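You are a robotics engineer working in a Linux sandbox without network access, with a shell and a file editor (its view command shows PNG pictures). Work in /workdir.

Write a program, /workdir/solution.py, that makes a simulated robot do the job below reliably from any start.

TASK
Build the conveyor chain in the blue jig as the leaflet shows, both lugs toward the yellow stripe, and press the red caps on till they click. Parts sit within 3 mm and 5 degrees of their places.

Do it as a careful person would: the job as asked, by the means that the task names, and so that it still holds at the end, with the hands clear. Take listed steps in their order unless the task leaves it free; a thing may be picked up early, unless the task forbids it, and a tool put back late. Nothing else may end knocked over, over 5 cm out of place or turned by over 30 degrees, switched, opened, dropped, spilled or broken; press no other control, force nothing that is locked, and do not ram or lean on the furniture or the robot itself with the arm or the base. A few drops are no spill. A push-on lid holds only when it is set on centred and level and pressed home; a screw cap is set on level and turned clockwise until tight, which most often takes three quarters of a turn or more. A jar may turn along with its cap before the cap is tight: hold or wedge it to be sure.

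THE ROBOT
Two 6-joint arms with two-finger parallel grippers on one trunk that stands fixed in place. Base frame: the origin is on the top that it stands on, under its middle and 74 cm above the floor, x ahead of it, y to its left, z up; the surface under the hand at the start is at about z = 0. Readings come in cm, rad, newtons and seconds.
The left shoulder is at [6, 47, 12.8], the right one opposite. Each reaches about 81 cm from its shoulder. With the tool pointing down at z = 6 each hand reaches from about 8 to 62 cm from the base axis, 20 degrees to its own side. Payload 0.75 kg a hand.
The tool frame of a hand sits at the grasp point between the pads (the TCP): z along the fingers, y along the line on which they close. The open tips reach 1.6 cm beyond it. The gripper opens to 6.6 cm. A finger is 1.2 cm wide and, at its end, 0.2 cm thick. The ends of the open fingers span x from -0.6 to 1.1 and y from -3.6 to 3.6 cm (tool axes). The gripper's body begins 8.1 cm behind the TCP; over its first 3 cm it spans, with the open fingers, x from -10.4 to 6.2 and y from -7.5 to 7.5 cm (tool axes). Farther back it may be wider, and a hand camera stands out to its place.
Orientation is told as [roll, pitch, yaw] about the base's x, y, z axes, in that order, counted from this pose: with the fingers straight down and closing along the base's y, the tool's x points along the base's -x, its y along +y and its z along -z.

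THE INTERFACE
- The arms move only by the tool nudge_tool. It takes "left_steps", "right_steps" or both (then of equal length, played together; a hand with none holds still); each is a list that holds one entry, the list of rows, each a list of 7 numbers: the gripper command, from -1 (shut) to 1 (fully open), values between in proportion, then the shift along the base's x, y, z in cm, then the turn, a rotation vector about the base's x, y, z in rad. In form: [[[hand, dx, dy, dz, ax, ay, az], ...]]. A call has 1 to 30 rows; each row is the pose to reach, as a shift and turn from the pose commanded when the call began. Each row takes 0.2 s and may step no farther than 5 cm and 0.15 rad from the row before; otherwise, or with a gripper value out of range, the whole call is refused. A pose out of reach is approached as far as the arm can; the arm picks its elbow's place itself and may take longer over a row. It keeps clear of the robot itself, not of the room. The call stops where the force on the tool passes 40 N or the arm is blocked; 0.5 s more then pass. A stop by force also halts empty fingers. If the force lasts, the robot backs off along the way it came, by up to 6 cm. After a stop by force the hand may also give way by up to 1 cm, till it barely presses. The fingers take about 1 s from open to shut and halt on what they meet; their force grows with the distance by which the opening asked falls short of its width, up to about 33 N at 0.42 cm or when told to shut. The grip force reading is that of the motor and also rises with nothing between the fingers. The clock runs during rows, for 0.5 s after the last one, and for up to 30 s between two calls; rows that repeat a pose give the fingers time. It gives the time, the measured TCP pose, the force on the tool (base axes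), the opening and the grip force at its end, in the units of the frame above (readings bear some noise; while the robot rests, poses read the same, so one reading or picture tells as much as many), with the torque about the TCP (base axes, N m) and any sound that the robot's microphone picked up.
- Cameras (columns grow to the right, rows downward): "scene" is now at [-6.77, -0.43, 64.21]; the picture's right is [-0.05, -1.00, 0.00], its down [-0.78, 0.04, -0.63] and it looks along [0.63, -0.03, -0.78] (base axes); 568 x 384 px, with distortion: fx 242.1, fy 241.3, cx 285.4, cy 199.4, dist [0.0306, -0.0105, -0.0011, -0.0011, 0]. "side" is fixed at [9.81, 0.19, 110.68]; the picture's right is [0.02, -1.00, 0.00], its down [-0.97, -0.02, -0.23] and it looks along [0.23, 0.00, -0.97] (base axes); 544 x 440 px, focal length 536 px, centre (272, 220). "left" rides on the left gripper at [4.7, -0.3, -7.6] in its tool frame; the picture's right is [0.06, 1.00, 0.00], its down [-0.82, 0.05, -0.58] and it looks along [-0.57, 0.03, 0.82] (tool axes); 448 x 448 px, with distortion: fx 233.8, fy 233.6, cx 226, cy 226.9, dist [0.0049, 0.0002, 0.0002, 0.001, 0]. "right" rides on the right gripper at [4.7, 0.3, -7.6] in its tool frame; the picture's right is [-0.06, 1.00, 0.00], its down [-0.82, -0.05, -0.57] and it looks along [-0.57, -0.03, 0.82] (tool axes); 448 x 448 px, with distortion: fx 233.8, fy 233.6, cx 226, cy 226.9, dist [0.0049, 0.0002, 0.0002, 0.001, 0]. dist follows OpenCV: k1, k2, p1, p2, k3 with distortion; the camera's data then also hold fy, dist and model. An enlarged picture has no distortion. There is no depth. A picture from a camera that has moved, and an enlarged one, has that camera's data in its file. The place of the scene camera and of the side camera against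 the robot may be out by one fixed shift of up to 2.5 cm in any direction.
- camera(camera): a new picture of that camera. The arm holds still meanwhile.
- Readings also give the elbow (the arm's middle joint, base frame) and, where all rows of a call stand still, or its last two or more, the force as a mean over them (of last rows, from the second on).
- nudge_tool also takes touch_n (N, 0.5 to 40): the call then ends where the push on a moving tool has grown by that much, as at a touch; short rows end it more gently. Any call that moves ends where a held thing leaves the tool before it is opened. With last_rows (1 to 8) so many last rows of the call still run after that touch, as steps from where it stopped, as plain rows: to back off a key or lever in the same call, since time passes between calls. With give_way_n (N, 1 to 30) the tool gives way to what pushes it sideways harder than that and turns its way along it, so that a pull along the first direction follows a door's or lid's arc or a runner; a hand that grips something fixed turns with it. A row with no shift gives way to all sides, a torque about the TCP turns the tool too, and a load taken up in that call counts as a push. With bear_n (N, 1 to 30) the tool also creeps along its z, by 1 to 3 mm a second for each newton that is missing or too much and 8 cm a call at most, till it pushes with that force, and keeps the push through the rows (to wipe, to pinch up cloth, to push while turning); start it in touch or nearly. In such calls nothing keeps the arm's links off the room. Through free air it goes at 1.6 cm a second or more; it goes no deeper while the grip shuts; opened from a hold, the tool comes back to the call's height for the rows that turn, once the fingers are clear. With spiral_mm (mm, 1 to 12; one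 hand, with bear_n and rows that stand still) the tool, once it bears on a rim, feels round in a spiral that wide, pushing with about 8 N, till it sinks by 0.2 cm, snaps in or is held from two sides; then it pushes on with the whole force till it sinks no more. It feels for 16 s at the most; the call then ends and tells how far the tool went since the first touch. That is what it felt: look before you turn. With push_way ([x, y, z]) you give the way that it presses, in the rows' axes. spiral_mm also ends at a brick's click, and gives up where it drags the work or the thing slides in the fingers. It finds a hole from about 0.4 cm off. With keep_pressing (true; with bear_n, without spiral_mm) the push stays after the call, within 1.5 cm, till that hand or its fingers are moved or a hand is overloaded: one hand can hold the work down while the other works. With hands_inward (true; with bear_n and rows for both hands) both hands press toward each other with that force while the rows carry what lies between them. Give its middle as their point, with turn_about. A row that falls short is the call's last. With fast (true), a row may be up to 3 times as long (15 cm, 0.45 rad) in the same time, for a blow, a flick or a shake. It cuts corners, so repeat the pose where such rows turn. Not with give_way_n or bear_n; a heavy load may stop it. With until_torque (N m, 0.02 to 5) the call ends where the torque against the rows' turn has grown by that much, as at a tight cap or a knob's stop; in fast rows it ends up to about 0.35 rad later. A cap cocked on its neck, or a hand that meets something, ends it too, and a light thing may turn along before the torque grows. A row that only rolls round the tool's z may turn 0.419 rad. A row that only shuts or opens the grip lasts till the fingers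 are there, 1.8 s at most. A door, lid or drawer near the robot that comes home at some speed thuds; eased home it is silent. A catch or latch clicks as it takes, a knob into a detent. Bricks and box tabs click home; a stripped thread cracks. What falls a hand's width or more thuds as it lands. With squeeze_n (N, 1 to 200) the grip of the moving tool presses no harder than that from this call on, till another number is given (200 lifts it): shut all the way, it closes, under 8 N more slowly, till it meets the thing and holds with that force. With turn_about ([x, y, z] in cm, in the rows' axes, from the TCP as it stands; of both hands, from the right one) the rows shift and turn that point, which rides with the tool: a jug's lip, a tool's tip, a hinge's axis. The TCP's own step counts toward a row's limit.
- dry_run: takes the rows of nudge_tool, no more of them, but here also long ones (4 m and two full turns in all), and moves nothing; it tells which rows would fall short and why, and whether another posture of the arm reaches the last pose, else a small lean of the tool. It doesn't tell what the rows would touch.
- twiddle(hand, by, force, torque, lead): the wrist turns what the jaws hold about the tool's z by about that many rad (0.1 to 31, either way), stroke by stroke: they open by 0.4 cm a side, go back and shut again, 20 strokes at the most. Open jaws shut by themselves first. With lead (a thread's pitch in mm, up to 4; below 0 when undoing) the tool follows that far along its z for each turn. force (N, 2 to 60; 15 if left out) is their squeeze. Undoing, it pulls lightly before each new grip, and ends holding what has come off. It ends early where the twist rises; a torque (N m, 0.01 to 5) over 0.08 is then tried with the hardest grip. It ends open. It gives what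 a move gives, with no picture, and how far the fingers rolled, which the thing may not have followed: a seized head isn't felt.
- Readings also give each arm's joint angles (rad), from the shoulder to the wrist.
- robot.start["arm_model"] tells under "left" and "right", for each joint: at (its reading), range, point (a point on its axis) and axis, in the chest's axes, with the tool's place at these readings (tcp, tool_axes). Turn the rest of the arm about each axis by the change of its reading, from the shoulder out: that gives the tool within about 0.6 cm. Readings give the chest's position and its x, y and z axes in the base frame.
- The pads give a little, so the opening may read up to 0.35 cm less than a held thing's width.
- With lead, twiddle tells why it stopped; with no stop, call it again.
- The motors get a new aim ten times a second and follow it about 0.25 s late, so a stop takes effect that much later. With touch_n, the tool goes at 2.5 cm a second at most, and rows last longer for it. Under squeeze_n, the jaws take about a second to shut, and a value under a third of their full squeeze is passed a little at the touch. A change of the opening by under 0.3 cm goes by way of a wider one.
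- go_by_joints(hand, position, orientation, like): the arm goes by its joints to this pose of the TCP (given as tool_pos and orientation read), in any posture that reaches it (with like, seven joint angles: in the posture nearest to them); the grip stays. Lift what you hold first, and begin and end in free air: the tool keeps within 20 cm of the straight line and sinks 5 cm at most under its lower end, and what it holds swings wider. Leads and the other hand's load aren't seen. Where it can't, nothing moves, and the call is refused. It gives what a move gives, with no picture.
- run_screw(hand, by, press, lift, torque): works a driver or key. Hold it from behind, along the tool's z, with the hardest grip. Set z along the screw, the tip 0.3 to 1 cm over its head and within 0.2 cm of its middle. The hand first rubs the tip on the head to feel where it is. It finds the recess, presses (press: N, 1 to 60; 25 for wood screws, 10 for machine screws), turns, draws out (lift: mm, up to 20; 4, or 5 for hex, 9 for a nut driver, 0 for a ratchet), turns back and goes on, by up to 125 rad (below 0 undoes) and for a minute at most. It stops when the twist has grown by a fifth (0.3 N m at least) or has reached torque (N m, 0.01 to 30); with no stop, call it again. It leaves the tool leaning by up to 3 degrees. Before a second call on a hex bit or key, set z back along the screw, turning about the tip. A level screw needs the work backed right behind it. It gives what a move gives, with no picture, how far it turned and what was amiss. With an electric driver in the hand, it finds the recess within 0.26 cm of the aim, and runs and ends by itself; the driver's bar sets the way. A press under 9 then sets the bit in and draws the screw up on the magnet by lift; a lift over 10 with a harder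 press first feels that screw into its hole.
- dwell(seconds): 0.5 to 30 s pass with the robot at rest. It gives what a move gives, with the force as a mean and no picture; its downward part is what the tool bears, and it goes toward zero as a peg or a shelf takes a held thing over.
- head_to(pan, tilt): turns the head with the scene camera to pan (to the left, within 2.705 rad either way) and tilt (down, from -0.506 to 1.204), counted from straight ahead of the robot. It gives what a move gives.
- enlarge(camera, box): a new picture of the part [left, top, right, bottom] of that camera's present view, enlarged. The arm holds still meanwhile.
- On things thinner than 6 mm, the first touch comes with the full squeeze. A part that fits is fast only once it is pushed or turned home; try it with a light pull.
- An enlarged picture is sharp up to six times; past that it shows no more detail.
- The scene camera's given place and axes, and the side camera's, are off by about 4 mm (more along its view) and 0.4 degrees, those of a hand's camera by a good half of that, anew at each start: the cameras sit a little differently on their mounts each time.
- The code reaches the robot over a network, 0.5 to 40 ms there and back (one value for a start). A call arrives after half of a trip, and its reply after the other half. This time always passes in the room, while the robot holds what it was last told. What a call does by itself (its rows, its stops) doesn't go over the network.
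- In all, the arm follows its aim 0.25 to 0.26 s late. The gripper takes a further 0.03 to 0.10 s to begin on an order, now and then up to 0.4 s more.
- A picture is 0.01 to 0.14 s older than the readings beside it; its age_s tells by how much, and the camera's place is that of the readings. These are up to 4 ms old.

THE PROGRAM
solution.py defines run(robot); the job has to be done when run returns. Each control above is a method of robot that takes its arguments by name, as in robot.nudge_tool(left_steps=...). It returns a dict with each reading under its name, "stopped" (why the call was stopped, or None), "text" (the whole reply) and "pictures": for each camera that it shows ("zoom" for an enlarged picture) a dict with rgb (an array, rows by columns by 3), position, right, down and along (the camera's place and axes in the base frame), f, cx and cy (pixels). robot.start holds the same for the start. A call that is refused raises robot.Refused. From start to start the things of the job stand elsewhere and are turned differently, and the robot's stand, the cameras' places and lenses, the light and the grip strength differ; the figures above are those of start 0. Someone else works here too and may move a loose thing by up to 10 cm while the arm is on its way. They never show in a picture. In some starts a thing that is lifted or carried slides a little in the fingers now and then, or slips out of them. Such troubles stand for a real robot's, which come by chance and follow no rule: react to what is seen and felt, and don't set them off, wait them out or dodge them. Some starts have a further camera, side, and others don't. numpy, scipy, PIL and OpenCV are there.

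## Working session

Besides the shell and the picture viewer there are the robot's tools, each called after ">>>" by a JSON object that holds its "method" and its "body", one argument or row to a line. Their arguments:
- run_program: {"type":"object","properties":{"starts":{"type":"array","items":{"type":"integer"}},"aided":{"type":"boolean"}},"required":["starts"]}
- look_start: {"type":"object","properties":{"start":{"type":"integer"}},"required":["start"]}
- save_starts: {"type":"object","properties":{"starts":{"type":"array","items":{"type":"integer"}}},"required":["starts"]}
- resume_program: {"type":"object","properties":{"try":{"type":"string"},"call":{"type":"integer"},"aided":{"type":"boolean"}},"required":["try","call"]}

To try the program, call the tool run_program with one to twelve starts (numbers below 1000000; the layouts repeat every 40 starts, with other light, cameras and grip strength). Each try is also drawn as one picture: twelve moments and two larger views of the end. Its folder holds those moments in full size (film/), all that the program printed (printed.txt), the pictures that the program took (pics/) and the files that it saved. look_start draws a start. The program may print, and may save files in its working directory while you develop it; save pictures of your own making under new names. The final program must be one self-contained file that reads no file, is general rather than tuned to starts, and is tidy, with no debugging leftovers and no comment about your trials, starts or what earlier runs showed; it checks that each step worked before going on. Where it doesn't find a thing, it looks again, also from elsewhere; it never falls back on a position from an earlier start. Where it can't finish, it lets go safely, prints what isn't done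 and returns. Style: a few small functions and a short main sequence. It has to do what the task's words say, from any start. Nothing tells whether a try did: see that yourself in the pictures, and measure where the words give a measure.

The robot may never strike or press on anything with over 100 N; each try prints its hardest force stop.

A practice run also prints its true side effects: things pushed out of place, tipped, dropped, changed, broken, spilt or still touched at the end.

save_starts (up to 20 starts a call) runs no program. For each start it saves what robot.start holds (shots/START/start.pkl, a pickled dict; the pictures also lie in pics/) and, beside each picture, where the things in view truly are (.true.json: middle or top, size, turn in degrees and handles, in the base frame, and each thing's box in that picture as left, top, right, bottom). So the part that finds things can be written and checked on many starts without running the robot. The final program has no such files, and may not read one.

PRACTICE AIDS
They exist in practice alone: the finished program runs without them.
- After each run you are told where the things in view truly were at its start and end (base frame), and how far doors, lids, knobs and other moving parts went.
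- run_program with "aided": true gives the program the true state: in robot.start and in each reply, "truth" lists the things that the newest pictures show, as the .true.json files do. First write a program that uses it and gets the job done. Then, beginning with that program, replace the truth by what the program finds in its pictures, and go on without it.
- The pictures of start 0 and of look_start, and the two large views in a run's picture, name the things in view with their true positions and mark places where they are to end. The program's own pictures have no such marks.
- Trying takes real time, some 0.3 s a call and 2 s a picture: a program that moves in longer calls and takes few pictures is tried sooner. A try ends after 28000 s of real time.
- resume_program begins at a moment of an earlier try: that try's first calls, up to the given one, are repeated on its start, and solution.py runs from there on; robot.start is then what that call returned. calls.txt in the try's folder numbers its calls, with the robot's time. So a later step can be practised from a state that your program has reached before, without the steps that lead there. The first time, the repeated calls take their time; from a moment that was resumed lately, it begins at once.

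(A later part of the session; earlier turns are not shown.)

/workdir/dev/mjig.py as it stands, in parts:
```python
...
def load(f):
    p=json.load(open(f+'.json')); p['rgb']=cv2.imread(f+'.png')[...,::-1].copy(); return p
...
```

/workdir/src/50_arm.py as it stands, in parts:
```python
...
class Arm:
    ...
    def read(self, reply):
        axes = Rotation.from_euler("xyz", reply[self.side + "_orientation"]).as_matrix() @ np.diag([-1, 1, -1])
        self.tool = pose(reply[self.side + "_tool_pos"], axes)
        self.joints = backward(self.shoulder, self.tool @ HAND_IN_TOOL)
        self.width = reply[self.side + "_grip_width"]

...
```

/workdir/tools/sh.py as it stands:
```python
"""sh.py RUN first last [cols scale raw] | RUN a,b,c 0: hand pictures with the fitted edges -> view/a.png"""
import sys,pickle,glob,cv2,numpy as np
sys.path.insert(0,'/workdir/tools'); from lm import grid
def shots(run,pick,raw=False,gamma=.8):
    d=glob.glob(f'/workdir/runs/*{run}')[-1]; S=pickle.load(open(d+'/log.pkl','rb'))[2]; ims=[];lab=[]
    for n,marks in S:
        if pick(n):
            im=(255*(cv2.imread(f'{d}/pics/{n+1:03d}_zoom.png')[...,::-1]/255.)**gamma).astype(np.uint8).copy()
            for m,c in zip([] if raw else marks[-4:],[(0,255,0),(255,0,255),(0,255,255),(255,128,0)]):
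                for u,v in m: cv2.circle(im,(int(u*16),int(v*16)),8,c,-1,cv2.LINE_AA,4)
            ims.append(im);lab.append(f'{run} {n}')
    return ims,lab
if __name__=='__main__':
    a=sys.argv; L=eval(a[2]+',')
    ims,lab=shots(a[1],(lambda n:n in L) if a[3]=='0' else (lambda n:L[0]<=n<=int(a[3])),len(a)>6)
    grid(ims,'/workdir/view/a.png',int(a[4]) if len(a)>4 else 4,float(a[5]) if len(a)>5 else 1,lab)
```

>>> {"method": "run_program", "body": {
  "starts": [0,17]
}}

```text
start 0: the program ran to its end; ended at 782 s after 587 calls; force stops 0; side effects: none; picture: runs/008_start0/film.png
truly, at the start (base frame, cm): pin link middle [27.1, 6.5, 2.3], turned 130.0 degrees; lug plate middle [30.3, -27.1, 1.4], turned -86.0 degrees; pin link middle [18.5, 29.2, 2.3], turned 144.0 degrees; lug plate middle [55.2, -36.1, 1.4], turned -59.0 degrees; bush link middle [58.0, 30.7, 1.4], turned 152.0 degrees; inner plate middle [33.7, 38.7, 1.6], turned -106.0 degrees; bush link middle [45.9, 9.6, 1.4], turned -53.0 degrees; inner plate middle [39.5, 36.9, 1.6], turned -109.0 degrees; bush link middle [45.3, 0.7, 1.4], turned 16.0 degrees; inner plate middle [45.2, 35.1, 1.6], turned -106.0 degrees; chain roller middle [43.4, -17.3, 0.9], turned 3.0 degrees; chain roller middle [23.8, -30.9, 0.9], turned -7.0 degrees; chain roller middle [46.7, -27.5, 0.9], turned 107.0 degrees; chain roller middle [45.0, -7.8, 0.9], turned 4.0 degrees; chain roller middle [61.4, -24.6, 0.9], turned 150.0 degrees; chain roller middle [49.0, -16.4, 0.9], turned 80.0 degrees
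truly, at the end (base frame, cm): pin link middle [36.5, -2.4, 3.8], turned 90.0 degrees; lug plate middle [37.0, 10.3, 5.9], turned -90.0 degrees; pin link middle [36.5, 10.4, 3.8], turned -90.0 degrees; lug plate middle [37.0, -2.4, 5.9], turned -90.0 degrees; bush link middle [36.5, 16.6, 3.2], turned -90.0 degrees; inner plate middle [36.5, 16.7, 4.4], turned 90.0 degrees; bush link middle [41.4, 3.7, 1.5], turned 92.0 degrees; inner plate middle [36.6, 4.0, 4.0], turned -90.0 degrees; bush link middle [36.5, -8.6, 3.2], turned 91.0 degrees; inner plate middle [36.4, -8.6, 4.4], turned 91.0 degrees; chain roller middle [36.5, 7.3, 2.8], turned 62.0 degrees; chain roller middle [36.5, -11.7, 3.2], turned -53.0 degrees; chain roller middle [36.4, -5.5, 3.2], turned -103.0 degrees; chain roller middle [36.5, 19.7, 3.2], turned 170.0 degrees; chain roller middle [36.5, 0.8, 2.8], turned 164.0 degrees; chain roller middle [36.5, 13.5, 3.2], turned -161.0 degrees

start 17: the program ran to its end; ended at 179 s after 135 calls; force stops 0; side effects: none; picture: runs/008_start17/film.png
truly, at the start (base frame, cm): pin link middle [3.9, 22.4, 2.3], turned -159.0 degrees; lug plate middle [38.2, -14.2, 1.4], turned 94.0 degrees; pin link middle [17.1, 20.1, 2.3], turned -76.0 degrees; lug plate middle [18.1, -2.1, 1.4], turned -85.0 degrees; bush link middle [32.9, 43.3, 1.4], turned -176.0 degrees; inner plate middle [27.2, 33.2, 1.6], turned -83.0 degrees; bush link middle [35.0, 12.7, 1.4], turned 4.0 degrees; inner plate middle [33.1, 33.8, 1.6], turned -86.0 degrees; bush link middle [39.0, -1.3, 1.4], turned 91.0 degrees; inner plate middle [39.1, 34.4, 1.6], turned -83.0 degrees; chain roller middle [5.5, -18.6, 0.9], turned -83.0 degrees; chain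 roller middle [31.3, -22.7, 0.9], turned 70.0 degrees; chain roller middle [55.1, -19.2, 0.9], turned -25.0 degrees; chain roller middle [45.4, -23.0, 0.9], turned -16.0 degrees; chain roller middle [0.8, -29.6, 0.9], turned -168.0 degrees; chain roller middle [24.5, -19.4, 0.9], turned -35.0 degrees
truly, at the end (base frame, cm): pin link middle [26.5, 10.3, 3.8], turned 90.0 degrees; lug plate middle [38.2, -14.2, 1.4], turned 94.0 degrees; pin link middle [26.6, -3.1, 4.0], turned -90.0 degrees; lug plate middle [18.1, -2.1, 1.4], turned -85.0 degrees; bush link middle [26.5, 16.6, 3.2], turned -89.0 degrees; inner plate middle [27.2, 33.2, 1.6], turned -83.0 degrees; bush link middle [26.6, 3.1, 6.9], turned 89.0 degrees; inner plate middle [33.1, 33.8, 1.6], turned -86.0 degrees; bush link middle [39.0, -1.3, 1.4], turned 91.0 degrees; inner plate middle [39.1, 34.4, 1.6], turned -83.0 degrees; chain roller middle [5.5, -18.6, 0.9], turned -83.0 degrees; chain roller middle [31.3, -22.7, 0.9], turned 70.0 degrees; chain roller middle [55.1, -19.2, 0.9], turned -25.0 degrees; chain roller middle [45.4, -23.0, 0.9], turned -16.0 degrees; chain roller middle [0.8, -29.6, 0.9], turned -168.0 degrees; chain roller middle [24.5, -19.4, 0.9], turned -35.0 degrees
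^^^^^^^^^^^
  File "solution.py", line 1034, in _logged_play
    return _play(self, postures, *arguments, **options)
  File "solution.py", line 585, in play
    raise Trouble(f"the {self.side} arm stopped: {reply['stopped'] or 'out of reach'}")
<run_path>.Trouble: the left arm stopped: out of reach
```

```bash
cd /workdir; wc -l src/*; grep -E "PART|SEATED|rel|press|sound|click" runs/008_start0/out.txt | cut -c1-170
```

```text
   71 src/10_geometry.py
  166 src/20_shapes.py
  157 src/30_vision.py
  109 src/40_survey.py
  152 src/50_arm.py
   94 src/60_bench.py
   73 src/65_plan.py
  150 src/70_task.py
  972 total
  26 PART pin link -1 [18.54 29.15 -0.  ] left 0.01 [0. 0. 0.]
  45 rel [ 0.18  0.12  0.38  0.41 -0.53  0.02]
  46 rel [ 0.19  0.11  0.35  0.41 -0.53  0.02]
  50 SEATED pin link -1 [ 0.21  0.1   0.28  0.31 -2.41  0.19] 0.86
  50 PART pin link 1 [26.79  6.38 -0.  ] left 0.23 [-12.   0. 180.]
  74 rel [-0.31 -0.02  0.4  -0.28  0.81 -0.3 ]
  75 rel [-0.31 -0.02  0.3  -0.34  0.87 -0.18]
  79 SEATED pin link 1 [ 0.39  0.04  0.22  0.1  -2.78 -0.36] 0.78
  79 PART bush link -2 [57.88 30.17 -0.  ] left 0.38 [-12.   0.   0.]
  98 rel [-0.04 -0.04  3.62 -0.04 -0.22 -0.1 ]
  99 rel [-0.03  0.01  0.05 -0.04 -0.25 -0.45]
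 103 SEATED bush link -2 [ 0.02 -0.02  0.1  -0.11  0.17 -0.59] 0.72
 103 PART bush link 0 [45.48  9.3  -0.  ] left 0.03 [0. 0. 0.]
 125 rel [ 0.19  0.19  4.17  0.54 -0.75  0.06]
 126 rel [-0.12  0.47  0.02  0.66 -0.61  0.27]
 130 SEATED bush link 0 [ 0.28  0.04  0.15 -0.42  1.9   0.9 ] 0.23
 130 PART bush link 2 [44.65  0.41  0.  ] right 1.52 [ 20.   0. 180.]
 154 rel [ 0.07 -0.03  3.72 -0.37 -0.49 -0.03]
 155 rel [ 0.19 -0.05  0.02 -0.62 -0.78  0.03]
 159 SEATED bush link 2 [ 0.01 -0.01  0.05  0.    0.55  0.21] 0.69
 159 PART roller -2.50 [44.28 -8.06  0.  ] left 1.81 [ 28. 285. 180.]
 181 rel [-0.22  0.09  1.91  0.06  0.27  0.13]
 182 rel [-0.12  0.01  0.05 -0.06  0.07  0.  ]
 186 SEATED roller -2.50 [ 0.05  0.05  0.08 -0.6  -0.69  0.  ] 0.73
 186 PART roller -1.50 [ 48.09 -16.61   0.  ] right 1.54 [ 35. 315. 165.]
 209 rel [ 0.16 -0.14  2.52 -0.31 -0.33  0.24]
 210 rel [ 0.11 -0.2   0.11 -0.58 -0.39  0.15]
 214 SEATED roller -1.50 [ 0.02  0.06  0.2   0.2  -0.53  0.  ] 0.77
 214 PART roller -0.50 [ 42.49 -17.35   0.  ] right 0.47 [ 20.  15. 165.]
 238 rel [ 0.08 -0.05  1.98  0.02 -0.44 -0.33]
 239 rel [ 0.13  0.02 -0.07 -0.11 -0.72 -0.07]
 243 SEATED roller -0.50 [ 0.03  0.11 -0.25  0.17 -0.27 -0.  ] 0.74
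 243 PART roller 0.50 [ 60.22 -24.84   0.  ] right 0.40 [ 20.  60. 165.]
 271 rel [-0.09 -0.08  1.74  0.03  0.17  0.05]
 272 rel [-0.05  0.   -0.26  0.24 -0.06 -0.11]
 276 SEATED roller 0.50 [ 0.32  0.08 -0.24  0.49  0.3   0.  ] 0.76
 276 PART roller 1.50 [ 45.59 -27.49  -0.  ] right 0.01 [  0. 120.   0.]
 295 rel [ 0.04  0.02  2.   -0.56  0.05 -0.05]
 296 rel [ 0.05  0.05  0.12 -0.62  0.13 -0.  ]
 300 SEATED roller 1.50 [-0.01 -0.04  0.12 -0.49  0.02 -0.  ] 0.78
 300 PART roller 2.50 [ 22.9  -30.67   0.  ] right 0.01 [  0. 315.   0.]
 324 rel [0.01 0.06 1.88 0.44 0.1  0.05]
 325 rel [0.02 0.09 0.07 0.48 0.08 0.09]
 329 SEATED roller 2.50 [-0.1   0.08  0.01 -0.45 -0.31 -0.  ] 0.80
 329 PART inner plate -2 [33.83 38.47  1.4 ] left 0.01 [0. 0. 0.]
 353 rel [ 0.09  0.1   0.05  0.31 -0.47 -0.04]
 354 rel [ 0.09  0.11  0.01  0.31 -0.47 -0.04]
 358 SEATED inner plate -2 [ 0.14  0.12  0.03  1.12  0.86 -0.52] 0.73
 358 PART inner plate 0 [39.5  36.58  1.4 ] left 0.01 [  0. 180.   0.]
 381 rel [-0.03 -0.09  0.12 -0.26  0.36  0.04]
 382 rel [-0.04 -0.18 -0.15 -0.49  0.42  0.1 ]
 386 SEATED inner plate 0 [ 0.3   0.19 -0.33  0.93  1.01  0.95] 0.78
 386 PART inner plate 2 [45.18 34.72  1.4 ] left 0.89 [20.  0.  0.]
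 410 rel [ 0.01 -0.04  0.04 -0.08 -0.45 -0.01]
 411 rel [-0.   -0.03 -0.03  0.09 -0.28  0.07]
 415 SEATED inner plate 2 [-0.03 -0.04 -0.03  1.19  0.5   0.23] 0.74
 415 PART lug plate -1 [ 28.93 -27.05  -0.  ] right 1.47 [ 28. 180. 180.]
 434 rel [-0.04 -0.04  1.02 -0.03  0.3  -0.05]
 435 rel [-0.05 -0.    0.03  0.17  0.42 -0.13]
 439 SEATED lug plate -1 [ 0.12 -0.02 -0.02 -0.48  3.76  0.63] 0.81
 439 PART lug plate 1 [ 53.46 -36.38  -0.  ] right 0.03 [  0. 180. 180.]
 455 rel [-0.15 -0.04  1.25  0.13  0.61  0.14]
 456 rel [-0.13 -0.01  0.15  0.13  0.73 -0.01]
 460 SEATED lug plate 1 [-0.01  0.07 -0.01 -2.36 -2.64 -0.91] 0.75
 460 PART cap -1.50 [16.14  3.06  0.  ] left 0.02 [ 0. 90.  0.]
 482 rel [-0.02  0.17  0.63  0.51  0.11  0.01]
 483 rel [-0.05  0.24  0.27  0.58  0.28 -0.01]
 484 press 5 [-0.06  0.24  0.28  0.58  0.38 -0.12]
 485 press 10 [-0.04  0.22  0.26  0.58  0.44 -0.13]
 486 press 15 [-0.03  0.21  0.25  0.7   0.55 -0.19]
 487 press 20 [-0.02  0.21  0.23  0.7   0.55 -0.19]
 488 press 25 [-0.    0.12 -0.17  0.31  0.5  -0.2 ]
 493 SEATED cap -1.50 [ 0.17 -0.06  0.31  0.36 -1.53  0.  ] 0.87
 493 PART cap -0.50 [30.59 -3.02  0.  ] left 0.14 [ 10. 345.  60.]
 517 rel [ 0.43 -0.19  1.26 -0.65 -0.97  0.01]
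 518 rel [ 0.73 -0.32  0.95 -1.12 -1.95 -0.11]
 519 press 5 [ 0.57 -0.23  0.94 -1.11 -1.49  0.06]
 520 press 10 [ 0.52 -0.09  0.85 -0.91 -1.2   0.22]
 521 press 15 [ 0.33  0.01  0.31 -0.52 -0.42  0.28]
 522 press 20 [ 0.31  0.01  0.24 -0.49 -0.31  0.28]
 523 press 25 [ 0.2   0.03  0.09 -0.36 -0.05  0.31]
 528 SEATED cap -0.50 [ 0.11 -0.02  0.5   2.06 -1.03  0.03] 0.85
 528 PART cap 0.50 [18.98 -9.51  0.  ] right 0.13 [ 10. 255. 120.]
 548 rel [ 0.1  -0.16  0.7  -0.48  0.   -0.04]
 549 rel [ 0.09 -0.21  0.35 -0.9  -0.08  0.06]
 550 press 5 [ 0.11 -0.19  0.35 -0.8  -0.11 -0.05]
 551 press 10 [ 0.14 -0.13  0.31 -0.59 -0.5  -0.18]
 552 press 15 [ 0.16 -0.1   0.29 -0.63 -0.66 -0.15]
 553 press 20 [ 0.17 -0.02 -0.01 -0.16 -0.89 -0.31]
 554 press 25 [ 0.16  0.09 -0.44  0.23 -0.98 -0.31]
 559 SEATED cap 0.50 [ 0.12  0.03  0.35  1.66  1.33 -0.03] 0.80
 559 PART cap 1.50 [ 39.54 -35.84   0.  ] right 0.02 [  0. 105.   0.]
 576 rel [ 0.03 -0.14  1.14 -0.79  0.2  -0.09]
 577 rel [ 0.05 -0.36  0.82 -1.52  0.45 -0.14]
 578 press 5 [ 0.04 -0.04  0.36 -0.78  0.37 -0.01]
 579 press 10 [ 0.04 -0.04  0.29 -0.66  0.35 -0.13]
 580 press 15 [ 0.    0.14  0.1  -0.29  0.11 -0.18]
 581 press 20 [-0.07  0.19 -0.02 -0.14  0.04 -0.3 ]
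 582 press 25 [-0.07  0.25 -0.37  0.09  0.05 -0.29]
 587 SEATED cap 1.50 [ 0.24 -0.01  0.26 -0.46 -1.88  0.03] 0.88
```

```bash
cd /workdir && sed -n '28,200p' runs/008_start17/out.txt | sed 's/  */ /g; s/\[ /[/g' | cut -c1-190 | tail -120
```

```text
 53 l move 74.30 [26.54 9.29 1.46] [0.07 -0.35 0.72 -0.65 0. -0.19] w 2.72 F [-2.1, 2.3, 14.1]
 53 rel [0.35 0.07 0.32 -0. -0.65 -0.19]
 55 l grip 76.30 [26.53 9.31 1.47] w 3.72 F [-1.0, 2.0, 0.3]
 56 l move 77.90 [26.44 9.89 2.57] [-0.09 0.58 -1.41 1.65 0.42 0.02] w 3.72 F [-0.1, 0.4, -3.6]
 57 fit insert 460 0.76 [-0.13 0.02 0.04 -0.24 0.26 0.09] z -0.05
 57 fit insert 314 0.79 [0.46 0.09 0.29 0.51 -2.66 -0.02] z 1.55
 57 SEATED pin link -1 [0.46 0.09 0.29 0.51 -2.66 -0.02] 0.79
 57 PART pin link 1 [17.17 19.44 -0. ] left 0.01 [0. 0. 180.]
 58 l move 79.80 [26.58 9.78 9.99] [0.15 -0.11 -0.01 -0.26 -0.22 0.1 ] w 6.60 F [0.1, 0.2, -4.1]
 59 l move 85.50 [17.38 19.33 10.77] [0.2 -0.12 0.77 1.75 1.37 -0.16] w 6.60 F [1.6, -3.6, 0.4]
 60 l move 86.70 [17.31 19.47 7.8 ] [0.13 0.03 -0.2 0.55 0.54 -0.23] w 6.60 F [1.0, -0.5, 3.0]
 61 fit learn 349 0.85 [0.06 -0.08 -0.08 -0.93 -0.1 0.2 ] z -0.08
 62 l move 88.30 [16.92 19.53 1.61] [-0.32 0.17 -0.34 0.43 0.1 -0.15] w 4.00 F [1.7, -0.5, 2.3]
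 63 l move 89.20 [16.88 19.57 1.74] [-0.35 0.2 -0.21 0.19 0.34 -0.22] w 4.00 F [-1.0, -1.1, -3.6]
 64 fit pick 313 0.81 [0.08 0.04 -0.04 0.02 0.07 -0.19] z -0.11
 65 l move 90.30 [17.14 19.46 0.35] [-0.04 0.02 -0.16 0.05 0.02 0.01] w 4.00 F [-1.5, -1.7, 3.0]
 66 l move 91.40 [17.19 19.39 -0.19] [0.01 -0.04 0.05 0.05 0.03 0.01] w 3.98 F [-1.5, -0.2, 12.1]
 67 l grip 92.80 [17.24 19.4 -0.19] w 2.72 F [-0.8, 1.6, 11.2]
 68 l move 94.90 [17.27 19.53 9.78] [0.03 0.12 -0.22 0.15 0.16 0.17] w 2.72 F [0.4, 0.7, -5.6]
 69 l move 97.10 [26.76 -2.98 9.21] [0.12 -0.07 -0.79 0.71 0.47 0.49] w 2.72 F [-5.2, 10.6, -3.1]
 70 l move 98.20 [26.81 -3.06 6.82] [0.17 -0.15 -0.6 0.21 0.19 -0.19] w 2.72 F [4.0, -10.0, 1.1]
 71 fit see_held 250 0.78 [0.02 -0.01 -0.02 -0.13 0.01 0.04] z 6.88
 71 fit learn 334 0.82 [-0.06 -0.18 0.12 -0.91 -0.02 0.22] z 0.02
 72 l move 100.00 [26.57 -2.99 1.85] [-0.02 0.07 -0.28 0.3 0.24 -0.07] w 2.72 F [0.9, -2.0, 2.2]
 73 fit see_held 249 0.82 [0.01 0.01 0.02 0.14 -0.03 -0.01] z 1.93
 73 fit insert 301 0.80 [-0.06 0.09 -0.05 0.18 0.06 -0.17] z -0.06
 74 l move 101.00 [26.53 -3.02 1.63] [0. 0.1 -0.43 0.21 0.25 0.2 ] w 2.72 F [3.9, -9.0, -1.3]
 75 l move 102.00 [26.47 -2.86 1.71] [-0.06 0.26 -0.34 0.73 0.03 -0.13] w 2.72 F [1.2, -0.6, -4.8]
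 76 l move 102.90 [26.35 -3.12 1.9 ] [-0.18 -0.01 -0.15 0.09 0.3 -0.02] w 2.72 F [0.3, -1.1, -4.1]
 77 l move 103.80 [26.46 -3.17 2.08] [-0.07 -0.05 0.03 -0.01 0.01 -0.01] w 2.72 F [0.4, -1.3, -5.0]
 78 l move 105.20 [26.51 -3.34 1.55] [-0.02 -0.21 0.45 -0.8 -0.35 -0.07] w 2.72 F [0.8, -4.4, 3.2]
 78 rel [-0.21 0.02 0.34 -0.34 0.8 -0.08]
 79 l move 106.30 [26.51 -3.33 1.53] [-0.02 -0.2 0.73 -0.8 -0.34 -0.07] w 2.72 F [-0.9, 1.6, 2.4]
 79 rel [-0.2 0.02 0.32 -0.34 0.8 -0.08]
 81 l grip 107.50 [26.55 -3.34 1.45] w 3.72 F [0.8, -2.5, 2.3]
 82 l move 109.00 [26.43 -2.93 2.78] [-0.12 0.41 -1.17 1.53 0.6 -0.04] w 3.72 F [0.0, 0.3, -3.7]
 83 fit insert 474 0.77 [-0. -0.04 0.04 0.08 0.05 -0.01] z -0.02
 83 fit insert 313 0.82 [0.2 -0.01 0.27 0.18 -2.11 -0.01] z 1.60
 83 SEATED pin link 1 [0.2 -0.01 0.27 0.18 -2.11 -0.01] 0.82
 83 PART bush link -2 [32.77 42.24 -0. ] left 0.01 [0. 180. 0.]
 84 l move 110.90 [26.56 -3.14 9.96] [0.13 -0.21 -0.04 -0.22 0.04 0.12] w 6.60 F [-0.6, 0.3, -3.5]
 85 l move 114.50 [32.96 42. 11.97] [0.19 -0.24 1.97 1.44 -1.85 -0.09] w 6.60 F [4.9, -1.3, 0.8]
 86 l move 115.80 [32.84 42.31 8.33] [0.06 0.08 0.33 -0.09 -0.83 0.72] w 6.60 F [0.7, -1.3, 3.5]
 87 fit learn 353 0.76 [0.2 0.57 -0.32 0.32 -0.5 -0.26] z -0.32
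 88 l move 117.70 [32.76 42.99 1.69] [-0.19 0.27 -0.04 0.09 0.23 -0.15] w 4.00 F [1.3, -1.4, 2.0]
 89 l move 118.60 [32.77 42.88 1.6 ] [-0.18 0.16 -0.13 -0.13 0.15 0.25] w 4.00 F [-1.7, 0.2, -0.2]
 90 fit pick 346 0.76 [-0.11 -0.11 0.01 0.12 0.05 -0.23] z -0.28
 91 l move 119.60 [32.86 42.6 0.34] [0.01 -0. -0. 0.12 -0.17 0.06] w 4.00 F [0.9, 0.6, 3.0]
 92 l move 120.80 [32.87 42.61 -0.34] [0.02 0.01 0.07 0.12 -0.28 -0.01] w 3.98 F [-0.4, -0.4, 9.2]
 93 l grip 121.90 [32.86 42.59 -0.34] w 2.76 F [-3.1, -0.4, 7.4]
 94 l move 124.00 [32.82 42.7 9.92] [-0.04 0.11 -0.08 0.11 -0.01 0.05] w 2.76 F [0.4, 0.8, -5.4]
 95 l move 127.50 [26.78 16.24 9.59] [0.13 0.43 -0.41 2.6 0.89 0. ] w 2.76 F [-3.3, 6.1, -2.8]
 96 l move 128.60 [26.9 15.51 6.95] [0.25 -0.3 -0.48 0.9 0.49 0.12] w 2.76 F [1.2, -0.6, 1.0]
 97 fit see_held 288 0.79 [0.03 0. 0.02 0.35 0.71 -0.14] z 7.04
 97 fit learn 196 0.76 [-0.1 0.18 0.01 0.5 -0.04 0.01] z -0.10
 98 l move 129.70 [26.46 15.93 5.64] [-0.09 -0.02 -0.48 0.82 0.3 -0.06] w 2.76 F [4.1, -5.9, -1.8]
 99 l move 130.60 [26.44 15.87 5.85] [-0.12 -0.08 -0.28 0.14 0.17 -0.17] w 2.76 F [2.1, -5.9, -2.3]
 100 fit see_held 288 0.78 [-0.01 -0. -0.01 0.14 0.11 -0.1 ] z 5.92
 100 fit insert 226 0.78 [-0.03 0.01 0. 0.09 0.01 0.01] z -0.08
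 101 l move 131.70 [26.48 15.98 6.11] [-0.08 0.07 -0.03 -0.09 0.09 0.23] w 2.76 F [1.2, -2.4, -4.8]
 102 l move 132.70 [26.55 15.94 6.11] [-0.01 0.03 -0.02 -0.08 -0.2 0.06] w 2.76 F [-1.1, 2.8, -0.6]
 103 l move 134.00 [26.56 15.83 5.2 ] [-0. -0.09 0.02 -0.26 -0.08 -0.06] w 2.76 F [-0.4, -0.5, 1.3]
 103 rel [-0.09 0. 3.62 -0.07 0.26 -0.06]
 104 l move 136.90 [26.58 15.94 1.65] [0.03 -0.01 0.46 -0.4 0.07 -0.23] w 2.76 F [-2.9, 1.5, 14.5]
 104 rel [-0. -0.03 0.06 0.08 0.4 -0.23]
 106 l grip 138.90 [26.4 15.92 1.7 ] w 3.62 F [-0.4, -1.3, 1.9]
 107 l move 140.50 [26.26 16.37 3.23] [-0.14 0.44 -0.98 1.08 0.43 0.13] w 3.66 F [-0.8, 0.9, -4.2]
 108 fit insert 374 0.73 [-0.06 0.01 0.01 0.02 -0.33 -0.2 ] z -0.15
 108 fit insert 298 0.79 [-0.2 0.02 0.09 0.33 -0.2 -0. ] z 1.77
 108 SEATED bush link -2 [0.03 0.06 0.09 0.33 -0.2 0.78] 0.79
 108 PART bush link 0 [34.94 12.12 -0. ] left 0.01 [0. 0. 180.]
 109 l move 142.40 [26.44 16.24 10.1 ] [0.18 -0.13 0.1 -0.25 -0.28 -0.02] w 6.56 F [-0.4, 0.2, -3.9]
 110 l move 146.90 [30.36 14.36 10.32] [-4.57 2.24 0.32 3.55 -0.01 129.82] w 6.56 F [-5.1, 5.0, -1.4]
 111 l move 151.50 [35.31 12.24 9.1 ] [0.38 0.13 -0.9 1.8 1.59 0.12] w 6.56 F [-6.2, 5.5, -1.2]
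 112 l move 152.40 [35.42 12.11 7.51] [0.49 -0.01 -0.49 0.53 0.45 0.1 ] w 6.56 F [6.3, -5.4, 0.0]
 113 fit learn 350 0.78 [-0.01 -0. -0.2 -0.34 0.58 0.1 ] z -0.19
 114 l move 154.10 [34.7 12.32 1.74] [-0.22 0.21 -0.12 -0.21 0.03 -0.1 ] w 3.96 F [0.6, -1.4, 3.0]
 115 l move 155.00 [34.62 12.45 1.44] [-0.31 0.33 -0.41 0.38 0.49 -0.22] w 3.96 F [-4.1, 5.1, 0.7]
 116 fit pick 312 0.70 [0.05 -0.05 -0. 0.14 0.21 -0.02] z -0.17
 117 l move 156.00 [34.94 11.94 0.42] [-0.04 -0.13 -0.03 0.02 0.25 0.02] w 3.96 F [-4.6, 4.1, 0.6]
 118 l move 157.00 [35.19 11.79 0.5 ] [0.21 -0.28 0.05 -0.49 -0.43 0.02] w 3.96 F [3.2, -4.7, -2.1]
 119 l move 157.90 [35. 11.99 0.57] [0.02 -0.08 0.12 -0.07 0.01 0.02] w 3.96 F [3.1, -3.8, -2.9]
 120 l move 159.20 [35.02 11.96 -0.23] [0.04 -0.11 0.07 -0.23 -0.17 0.01] w 3.96 F [0.6, -0.3, 5.6]
 121 l grip 160.40 [34.99 12.23 -0.26] w 2.76 F [-1.0, 1.7, 7.2]
 122 l move 162.50 [35.09 12.27 9.71] [0.1 0.04 -0.29 0.56 0.52 0.15] w 2.76 F [0.8, 0.1, -3.9]
 123 l move 165.80 [26.86 3.16 10.24] [0.2 0.03 0.24 3.37 -1.22 -0.03] w 2.76 F [-3.4, 8.5, -3.1]
 124 l move 167.00 [26.4 2.71 7.07] [-0.27 -0.42 -0.34 0.39 -0.19 -0.2 ] w 2.76 F [2.4, -6.3, -0.8]
 125 fit see_held 287 0.77 [-0.01 -0. -0.01 0.43 0.11 0.03] z 7.15
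 125 fit learn 513 0.78 [-0.05 -0.14 0.11 -0.67 0.04 0.08] z 0.11
 126 l move 168.10 [26.6 3.2 5.8] [-0.03 0.11 -0.41 0.32 0.38 0.12] w 2.76 F [4.2, -9.1, -2.1]
 127 l move 169.10 [26.69 3.23 6.03] [0.06 0.15 -0.19 0.15 0.04 0.02] w 2.76 F [2.4, -4.6, -3.4]
 128 fit see_held 287 0.79 [-0.01 0. -0.01 0.01 -0.13 0. ] z 6.10
 128 fit insert 515 0.78 [-0.01 0.01 -0.01 0.12 0.21 -0.03] z 0.08
 129 l move 170.20 [26.7 3.03 6.25] [0.07 -0.08 0.03 -0.2 -0.08 0.16] w 2.76 F [2.6, -7.0, -2.7]
 130 l move 171.20 [26.62 3.02 6.26] [-0.01 -0.09 0.05 -0.26 -0.02 -0.07] w 2.76 F [3.2, -6.0, -0.3]
 131 l move 172.10 [26.57 3.13 6.24] [-0.05 0.02 0.03 0.08 0.1 -0.07] w 2.76 F [0.2, -1.0, -1.0]
 132 l move 173.40 [26.59 3.06 5.79] [-0.03 -0.03 0.53 -0.32 -0.02 -0.07] w 2.76 F [-0.2, -1.2, 8.4]
 132 rel [-0.04 0.03 4.13 -0.02 0.31 -0.08]
 133 l move 176.60 [26.77 2.36 4.05] [0.16 -0.67 2.79 -2.71 -0.88 -0.01] w 2.56 F [-1.8, 4.0, 23.9]
 133 rel [-0.71 -0.16 2.38 -0.92 2.69 -0.04]
 135 l grip 178.80 [26.73 2.32 4.09] w 3.68 F [-0.4, 0.1, 0.6] left hand out of reach, approached as far as the arm can: row 1 (row 1: the arm can't take that pose from this posture; short b
 135 Traceback (most recent call last):
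 File "solution.py", line 1049, in run
 _run(_Recorder(robot))
 ~~~~^^^^^^^^^^^^^^^^^^
 File "solution.py", line 986, in run
 insert(bench, kind, seat, grasp, in_hand)
 ~~~~~~^^^^^^^^^^^^^^^^^^^^^^^^^^^^^^^^^^^
 File "solution.py", line 957, in insert
 arm.grip(width_of(kind) + 0.9)
 ~~~~~~~~^^^^^^^^^^^^^^^^^^^^^^
 File "solution.py", line 622, in grip
 self.play([self.aim] * 2, free=False, **options)
 ~~~~~~~~~^^^^^^^^^^^^^^^^^^^^^^^^^^^^^^^^^^^^^^^
 File "solution.py", line 1034, in _logged_play
 return _play(self, postures, *arguments, **options)
 File "solution.py", line 585, in play
 raise Trouble(f"the {self.side} arm stopped: {reply['stopped'] or 'out of reach'}")
<run_path>.Trouble: the left arm stopped: out of reach
```

```bash
cd /workdir && cat > tools/o.sh <<'EOF'
#!/bin/bash
# o.sh RUN first last : log lines of these calls
awk -v a=$2 -v b=$3 '$1+0>=a && $1+0<=b' $(ls -d /workdir/runs/*$1 | tail -1)/out.txt | sed 's/  */ /g; s/\[ /[/g; s/\b0\././g; s/,//g' | cut -c1-${4:-170}
EOF
chmod +x tools/o.sh; tools/o.sh 008_start0 470 493;  tools/o.sh 008_start0 545 559; tools/o.sh 008_start17 135 135 900 | head -1; python tools/sh.py 008_start0 46,49,75,78,468,477,489,492,555,558,583,586 0 4; python - <<'EOF'
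import pickle
st,R,S=pickle.load(open('/workdir/runs/008_start0/log.pkl','rb'))
print(set(k for r in R for k in r[2]))
print([n for n,_ in S if n>455])
EOF
```

```text
 470 l move 623.40 [16.05 3.54 .5 ] [-.15 .47 -.46 1.11 .29 -.23] w 2.81 F [-1.1 7.9 .3]
 471 l move 624.30 [16.17 3.22 .67] [-.03 .14 -.28 .41 .02 -.19] w 2.81 F [-.6 -.2 -4.6]
 472 l move 625.20 [16.14 2.91 .62] [-.05 -.16 .26 -.51 .04 .18] w 2.81 F [.6 -2.0 3.0]
 473 l grip 626.40 [16.14 2.95 .47] w 1.56 F [-1.1 2.2 3.1]
 474 l move 628.50 [16.13 2.82 9.75] [-. -.13 -.25 .74 .2 .05] w 1.56 F [-1.4 .1 -4.4]
 475 l move 634.70 [36.1 13.3 10.34] [-.14 -.07 .34 3.99 1.6 .13] w 1.56 F [-5.8 5.7 -1.6]
 476 l move 635.80 [36.37 13.1 7.37] [.12 -.27 -.49 .52 .45 .52] w 1.56 F [5.9 -7.1 -.1]
 477 fit see_held 46 .98 [.02 -.01 -.06 .06 -.24 -. ] z 6.94
 477 fit learn 535 .70 [-.08 .17 .1 .05 1.25 .19] z .10
 478 l move 637.20 [36.33 13.65 6.52] [.01 .11 -.21 .01 -.2 .02] w 1.56 F [1.6 -2.3 .0]
 479 fit see_held 46 .97 [. . -. .05 -.14 . ] z 6.09
 479 fit insert 493 .67 [-.01 -.06 -.03 .25 .12 .07] z .11
 480 l move 638.60 [36.14 13.72 6.56] [-.19 .11 -.15 .32 .37 -.17] w 1.56 F [1.0 -.4 -3.5]
 481 l move 639.50 [36.26 13.63 6.59] [-.07 .02 -.12 .02 .1 -.11] w 1.56 F [.5 -.8 -2.6]
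 482 l move 640.90 [36.34 13.44 5.89] [.02 -.17 .13 -.52 -.1 .02] w 1.56 F [-.6 -.3 2.3]
 482 rel [-.02 .17 .63 .51 .11 .01]
 483 l move 642.20 [36.36 13.37 5.53] [.06 -.23 .67 -.58 -.27 . ] w 1.56 F [.9 -3.2 9.7] heard: snap
 483 rel [-.05 .24 .27 .58 .28 -.01]
 484 l insert 643.30 [36.36 13.37 5.54] w 1.56 F [2.5 -4.6 7.8]
 484 press 5 [-.06 .24 .28 .58 .38 -.12]
 485 l insert 644.50 [36.34 13.39 5.52] w 1.56 F [3.1 -4.2 10.7]
 485 press 10 [-.04 .22 .26 .58 .44 -.13]
 486 l insert 645.60 [36.33 13.4 5.51] w 1.56 F [2.6 -5.1 16.9]
 486 press 15 [-.03 .21 .25 .7 .55 -.19]
 487 l insert 646.80 [36.32 13.4 5.49] w 1.56 F [2.7 -4.8 20.4]
 487 press 20 [-.02 .21 .23 .7 .55 -.19]
 488 l insert 647.90 [36.3 13.49 5.08] w 1.60 F [3.7 -5.7 22.2]
 488 press 25 [-. .12 -.17 .31 .5 -.2 ]
 489 l insert 649.20 [36.29 13.5 5.12] w 1.60 F [-.1 -1.0 -2.0]
 491 l grip 650.40 [36.28 13.43 5.14] w 2.50 F [3.1 -3.4 1.2]
 492 l move 651.90 [36.19 13.52 7.53] [-.09 .09 -.11 .1 .06 .24] w 2.50 F [-.6 -.1 -3.6]
 493 fit insert 680 .68 [.01 .04 -. -.26 -.09 -.17] z .07
 493 fit insert 68 .87 [.15 -. .31 .36 -1.53 . ] z 5.13
 493 SEATED cap -1.50 [.17 -.06 .31 .36 -1.53 . ] .87
 493 PART cap -.50 [30.59 -3.02 . ] left .14 [10. 345. 60.]
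 545 fit see_held 47 .81 [-.01 .02 -.09 .77 -.41 -.33] z 6.40
 545 fit learn 948 .52 [-.25 .1 -.03 -.49 1.28 .11] z -.06
 546 r move 726.10 [36.09 .35 6.56] [-.07 -.21 .04 .17 .22 -.04] w 1.60 F [-5.0 -10.3 -1.0]
 547 r move 727.00 [36.22 .51 6.45] [.06 -.05 -.07 -.14 .3 -.08] w 1.60 F [-6.3 -10.0 -2.0]
 548 r move 728.40 [36.19 .74 5.77] [.04 .18 .2 .33 -.35 -.04] w 1.60 F [1.9 1.1 1.4]
 548 rel [.1 -.16 .7 -.48 . -.04]
 549 r move 729.70 [36.22 .76 5.42] [.09 .21 .75 .69 -.59 .05] w 1.60 F [1.3 1.3 9.4] heard: snap
 549 rel [.09 -.21 .35 -.9 -.08 .06]
 550 r insert 730.80 [36.2 .76 5.42] w 1.60 F [-2.1 -4.1 4.2]
 550 press 5 [.11 -.19 .35 -.8 -.11 -.05]
 551 r insert 732.00 [36.14 .74 5.38] w 1.60 F [1.5 -.2 10.7]
 551 press 10 [.14 -.13 .31 -.59 -.5 -.18]
 552 r insert 733.10 [36.1 .74 5.36] w 1.60 F [5.7 7.0 18.2]
 552 press 15 [.16 -.1 .29 -.63 -.66 -.15]
 553 r insert 734.20 [36.03 .68 5.06] w 1.60 F [2.4 1.3 19.7]
 553 press 20 [.17 -.02 -.01 -.16 -.89 -.31]
 554 r insert 735.40 [35.96 .59 4.63] w 1.56 F [7.4 12.0 27.3]
 554 press 25 [.16 .09 -.44 .23 -.98 -.31]
 555 r insert 736.70 [35.95 .61 4.64] w 1.56 F [2.4 3.7 1.1]
 557 r grip 737.90 [35.79 .75 4.67] w 2.46 F [.5 2.3 1.0]
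 558 r move 739.40 [35.75 .66 6.91] [-.04 -.09 -.25 -.24 .05 .04] w 2.46 F [-.2 -.7 -3.3]
 559 fit insert 958 .53 [.01 -.01 .02 .13 .07 .03] z -.03
 559 fit insert 68 .80 [-.16 -.06 .35 1.66 1.33 -.03] z 5.10
 559 SEATED cap .50 [.12 .03 .35 1.66 1.33 -.03] .80
 559 PART cap 1.50 [39.54 -35.84 . ] right .02 [. 105. .]
 135 l grip 178.80 [26.73 2.32 4.09] w 3.68 F [-.4 .1 .6] left hand out of reach approached as far as the arm can: row 1 (row 1: the arm can't take that pose from this posture; short by .0 cm and .07 rad)
{'right_elbow', 'right_grip_width', '3.70 times; it has an f, cx and cy of its own', 'left_orientation', 'time', '2.16 times; it has an f, cx and cy of its own', '1.76 times; it has an f, cx and cy of its own', '1.58 times; it has an f, cx and cy of its own', 'left_mean force', 'chest position', 'left_ft_torque', 'left_elbow', '1.36 times; it has an f, cx and cy of its own', '1.81 times; it has an f, cx and cy of its own', '1.46 times; it has an f, cx and cy of its own', 'right_mean force', '2.17 times; it has an f, cx and cy of its own', 'chest axes', "right joints allow a turn about the tool's z of", '1.89 times; it has an f, cx and cy of its own', 'text', 'right_tool_pos', '1.63 times; it has an f, cx and cy of its own', '3.42 times; it has an f, cx and cy of its own', '1.64 times; it has an f, cx and cy of its own', '1.47 times; it has an f, cx and cy of its own', '4.02 times; it has an f, cx and cy of its own', '1.50 times; it has an f, cx and cy of its own', '4.05 times; it has an f, cx and cy of its own', '1.37 times; it has an f, cx and cy of its own', 'head pan, tilt', '1.79 times; it has an f, cx and cy of its own', '1.60 times; it has an f, cx and cy of its own', 'taken', '3.50 times; it has an f, cx and cy of its own', '1.91 times; it has an f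, cx and cy of its own', '4.00 times; it has an f, cx and cy of its own', '1.67 times; it has an f, cx and cy of its own', '4.01 times; it has an f, cx and cy of its own', '3.39 times; it has an f, cx and cy of its own', '1.94 times; it has an f, cx and cy of its own', '2.26 times; it has an f, cx and cy of its own', '4.04 times; it has an f, cx and cy of its own', '1.82 times; it has an f, cx and cy of its own', '2.08 times; it has an f, cx and cy of its own', '3.80 times; it has an f, cx and cy of its own', 'right_ft_torque', 'right_contact_force', '1.98 times; it has an f, cx and cy of its own', 'left_grip_width', '1.48 times; it has an f, cx and cy of its own', '1.43 times; it has an f, cx and cy of its own', 'left_contact_force', '3.76 times; it has an f, cx and cy of its own', 'left_tool_pos', '1.85 times; it has an f, cx and cy of its own', 'left_finger_force', 'right_finger_force', '3.64 times; it has an f, cx and cy of its own', 'right_orientation', 'left_joint angles', 'stopped', '1.70 times; it has an f, cx and cy of its own', '1.53 times; it has an f, cx and cy of its own', '2.02 times; it has an f, cx and cy of its own', '1.88 times; it has an f, cx and cy of its own', '2.07 times; it has an f, cx and cy of its own', '1.61 times; it has an f, cx and cy of its own', '1.97 times; it has an f, cx and cy of its own', '1.96 times; it has an f, cx and cy of its own', 'right_joint angles', '1.55 times; it has an f, cx and cy of its own', 'pictures', '1.83 times; it has an f, cx and cy of its own', "left joints allow a turn about the tool's z of", 'heard', '3.61 times; it has an f, cx and cy of its own'}
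[457, 460, 465, 468, 477, 479, 490, 493, 498, 500, 509, 514, 525, 528, 534, 537, 545, 556, 559, 564, 566, 574, 584, 587][ WARN:0@0.017] global loadsave.cpp:275 findDecoder imread_('/workdir/runs/008_start0/pics/469_zoom.png'): can't open/read file: check file path/integrity
Traceback (most recent call last):
  File "/workdir/tools/sh.py", line 15, in <module>
    ims,lab=shots(a[1],(lambda n:n in L) if a[3]=='0' else (lambda n:L[0]<=n<=int(a[3])),len(a)>6)
            ~~~~~^^^^^^^^^^^^^^^^^^^^^^^^^^^^^^^^^^^^^^^^^^^^^^^^^^^^^^^^^^^^^^^^^^^^^^^^^^^^^^^^^
  File "/workdir/tools/sh.py", line 8, in shots
    im=(255*(cv2.imread(f'{d}/pics/{n+1:03d}_zoom.png')[...,::-1]/255.)**gamma).astype(np.uint8).copy()
             ~~~~~~~~~~~~~~~~~~~~~~~~~~~~~~~~~~~~~~~~~~^^^^^^^^^^
TypeError: 'NoneType' object is not subscriptable
```

```bash
cd /workdir && ls runs/008_start0/pics/*.png | wc -l; ls runs/008_start0/pics/*.png | xargs -n1 basename | tr '\n' ' ' | sed 's/_zoom.png//g'; grep -o "^ *[0-9]* .*heard.*" runs/008_start0/out.txt | sed 's/ [lr] .*heard//' | tr '\n' ' '
```

```text
136
000_left.png 000_right.png 000_scene.png 000_side.png 005_scene.png 006 007 008 009 010 011 012 013 014 017 019 022 026 028 031 035 038 047 051 056 060 065 067 078 082 091 094 099 101 112 114 119 122 127 129 140 142 150 153 160 162 173 175 183 186 192 195 204 208 213 216 222 225 236 238 243 247 252 254 266 268 275 278 284 287 298 303 310 314 318 320 330 332 336 339 343 345 355 359 366 369 375 378 388 390 397 400 404 407 417 419 426 429 435 438 446 449 456 460 465 468 476 481 485 489 492 499 503 506 512 515 524 526 538 541 546 548 557 563 574 577 583 586 595 606 609 615 617 625 635 638  483      : snap  549      : snap  581      : snap 
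```

```bash
cd /workdir && python - <<'EOF'
p='tools/sh.py'; s=open(p).read()
s=s.replace("S=pickle.load(open(d+'/log.pkl','rb'))[2];","_,R,S=pickle.load(open(d+'/log.pkl','rb')); F=dict(zip([i+1 for i,r in enumerate(R) if r[0]=='enlarge'][::-1],sorted(glob.glob(d+'/pics/*zoom.png'),key=lambda f:-int(f.split('/')[-1].split('_')[0]))));").replace("f'{d}/pics/{n+1:03d}_zoom.png'","F[n]").replace("d=glob.glob(f'/workdir/runs/*{run}')[-1]","d=sorted(glob.glob(f'/workdir/runs/*{run}'))[-1]")
open(p,'w').write(s)
EOF
python tools/sh.py 008_start0 47,50,79,103,186,358,439,477,490,493,514,528 0 4
```

```text
(no output)
```

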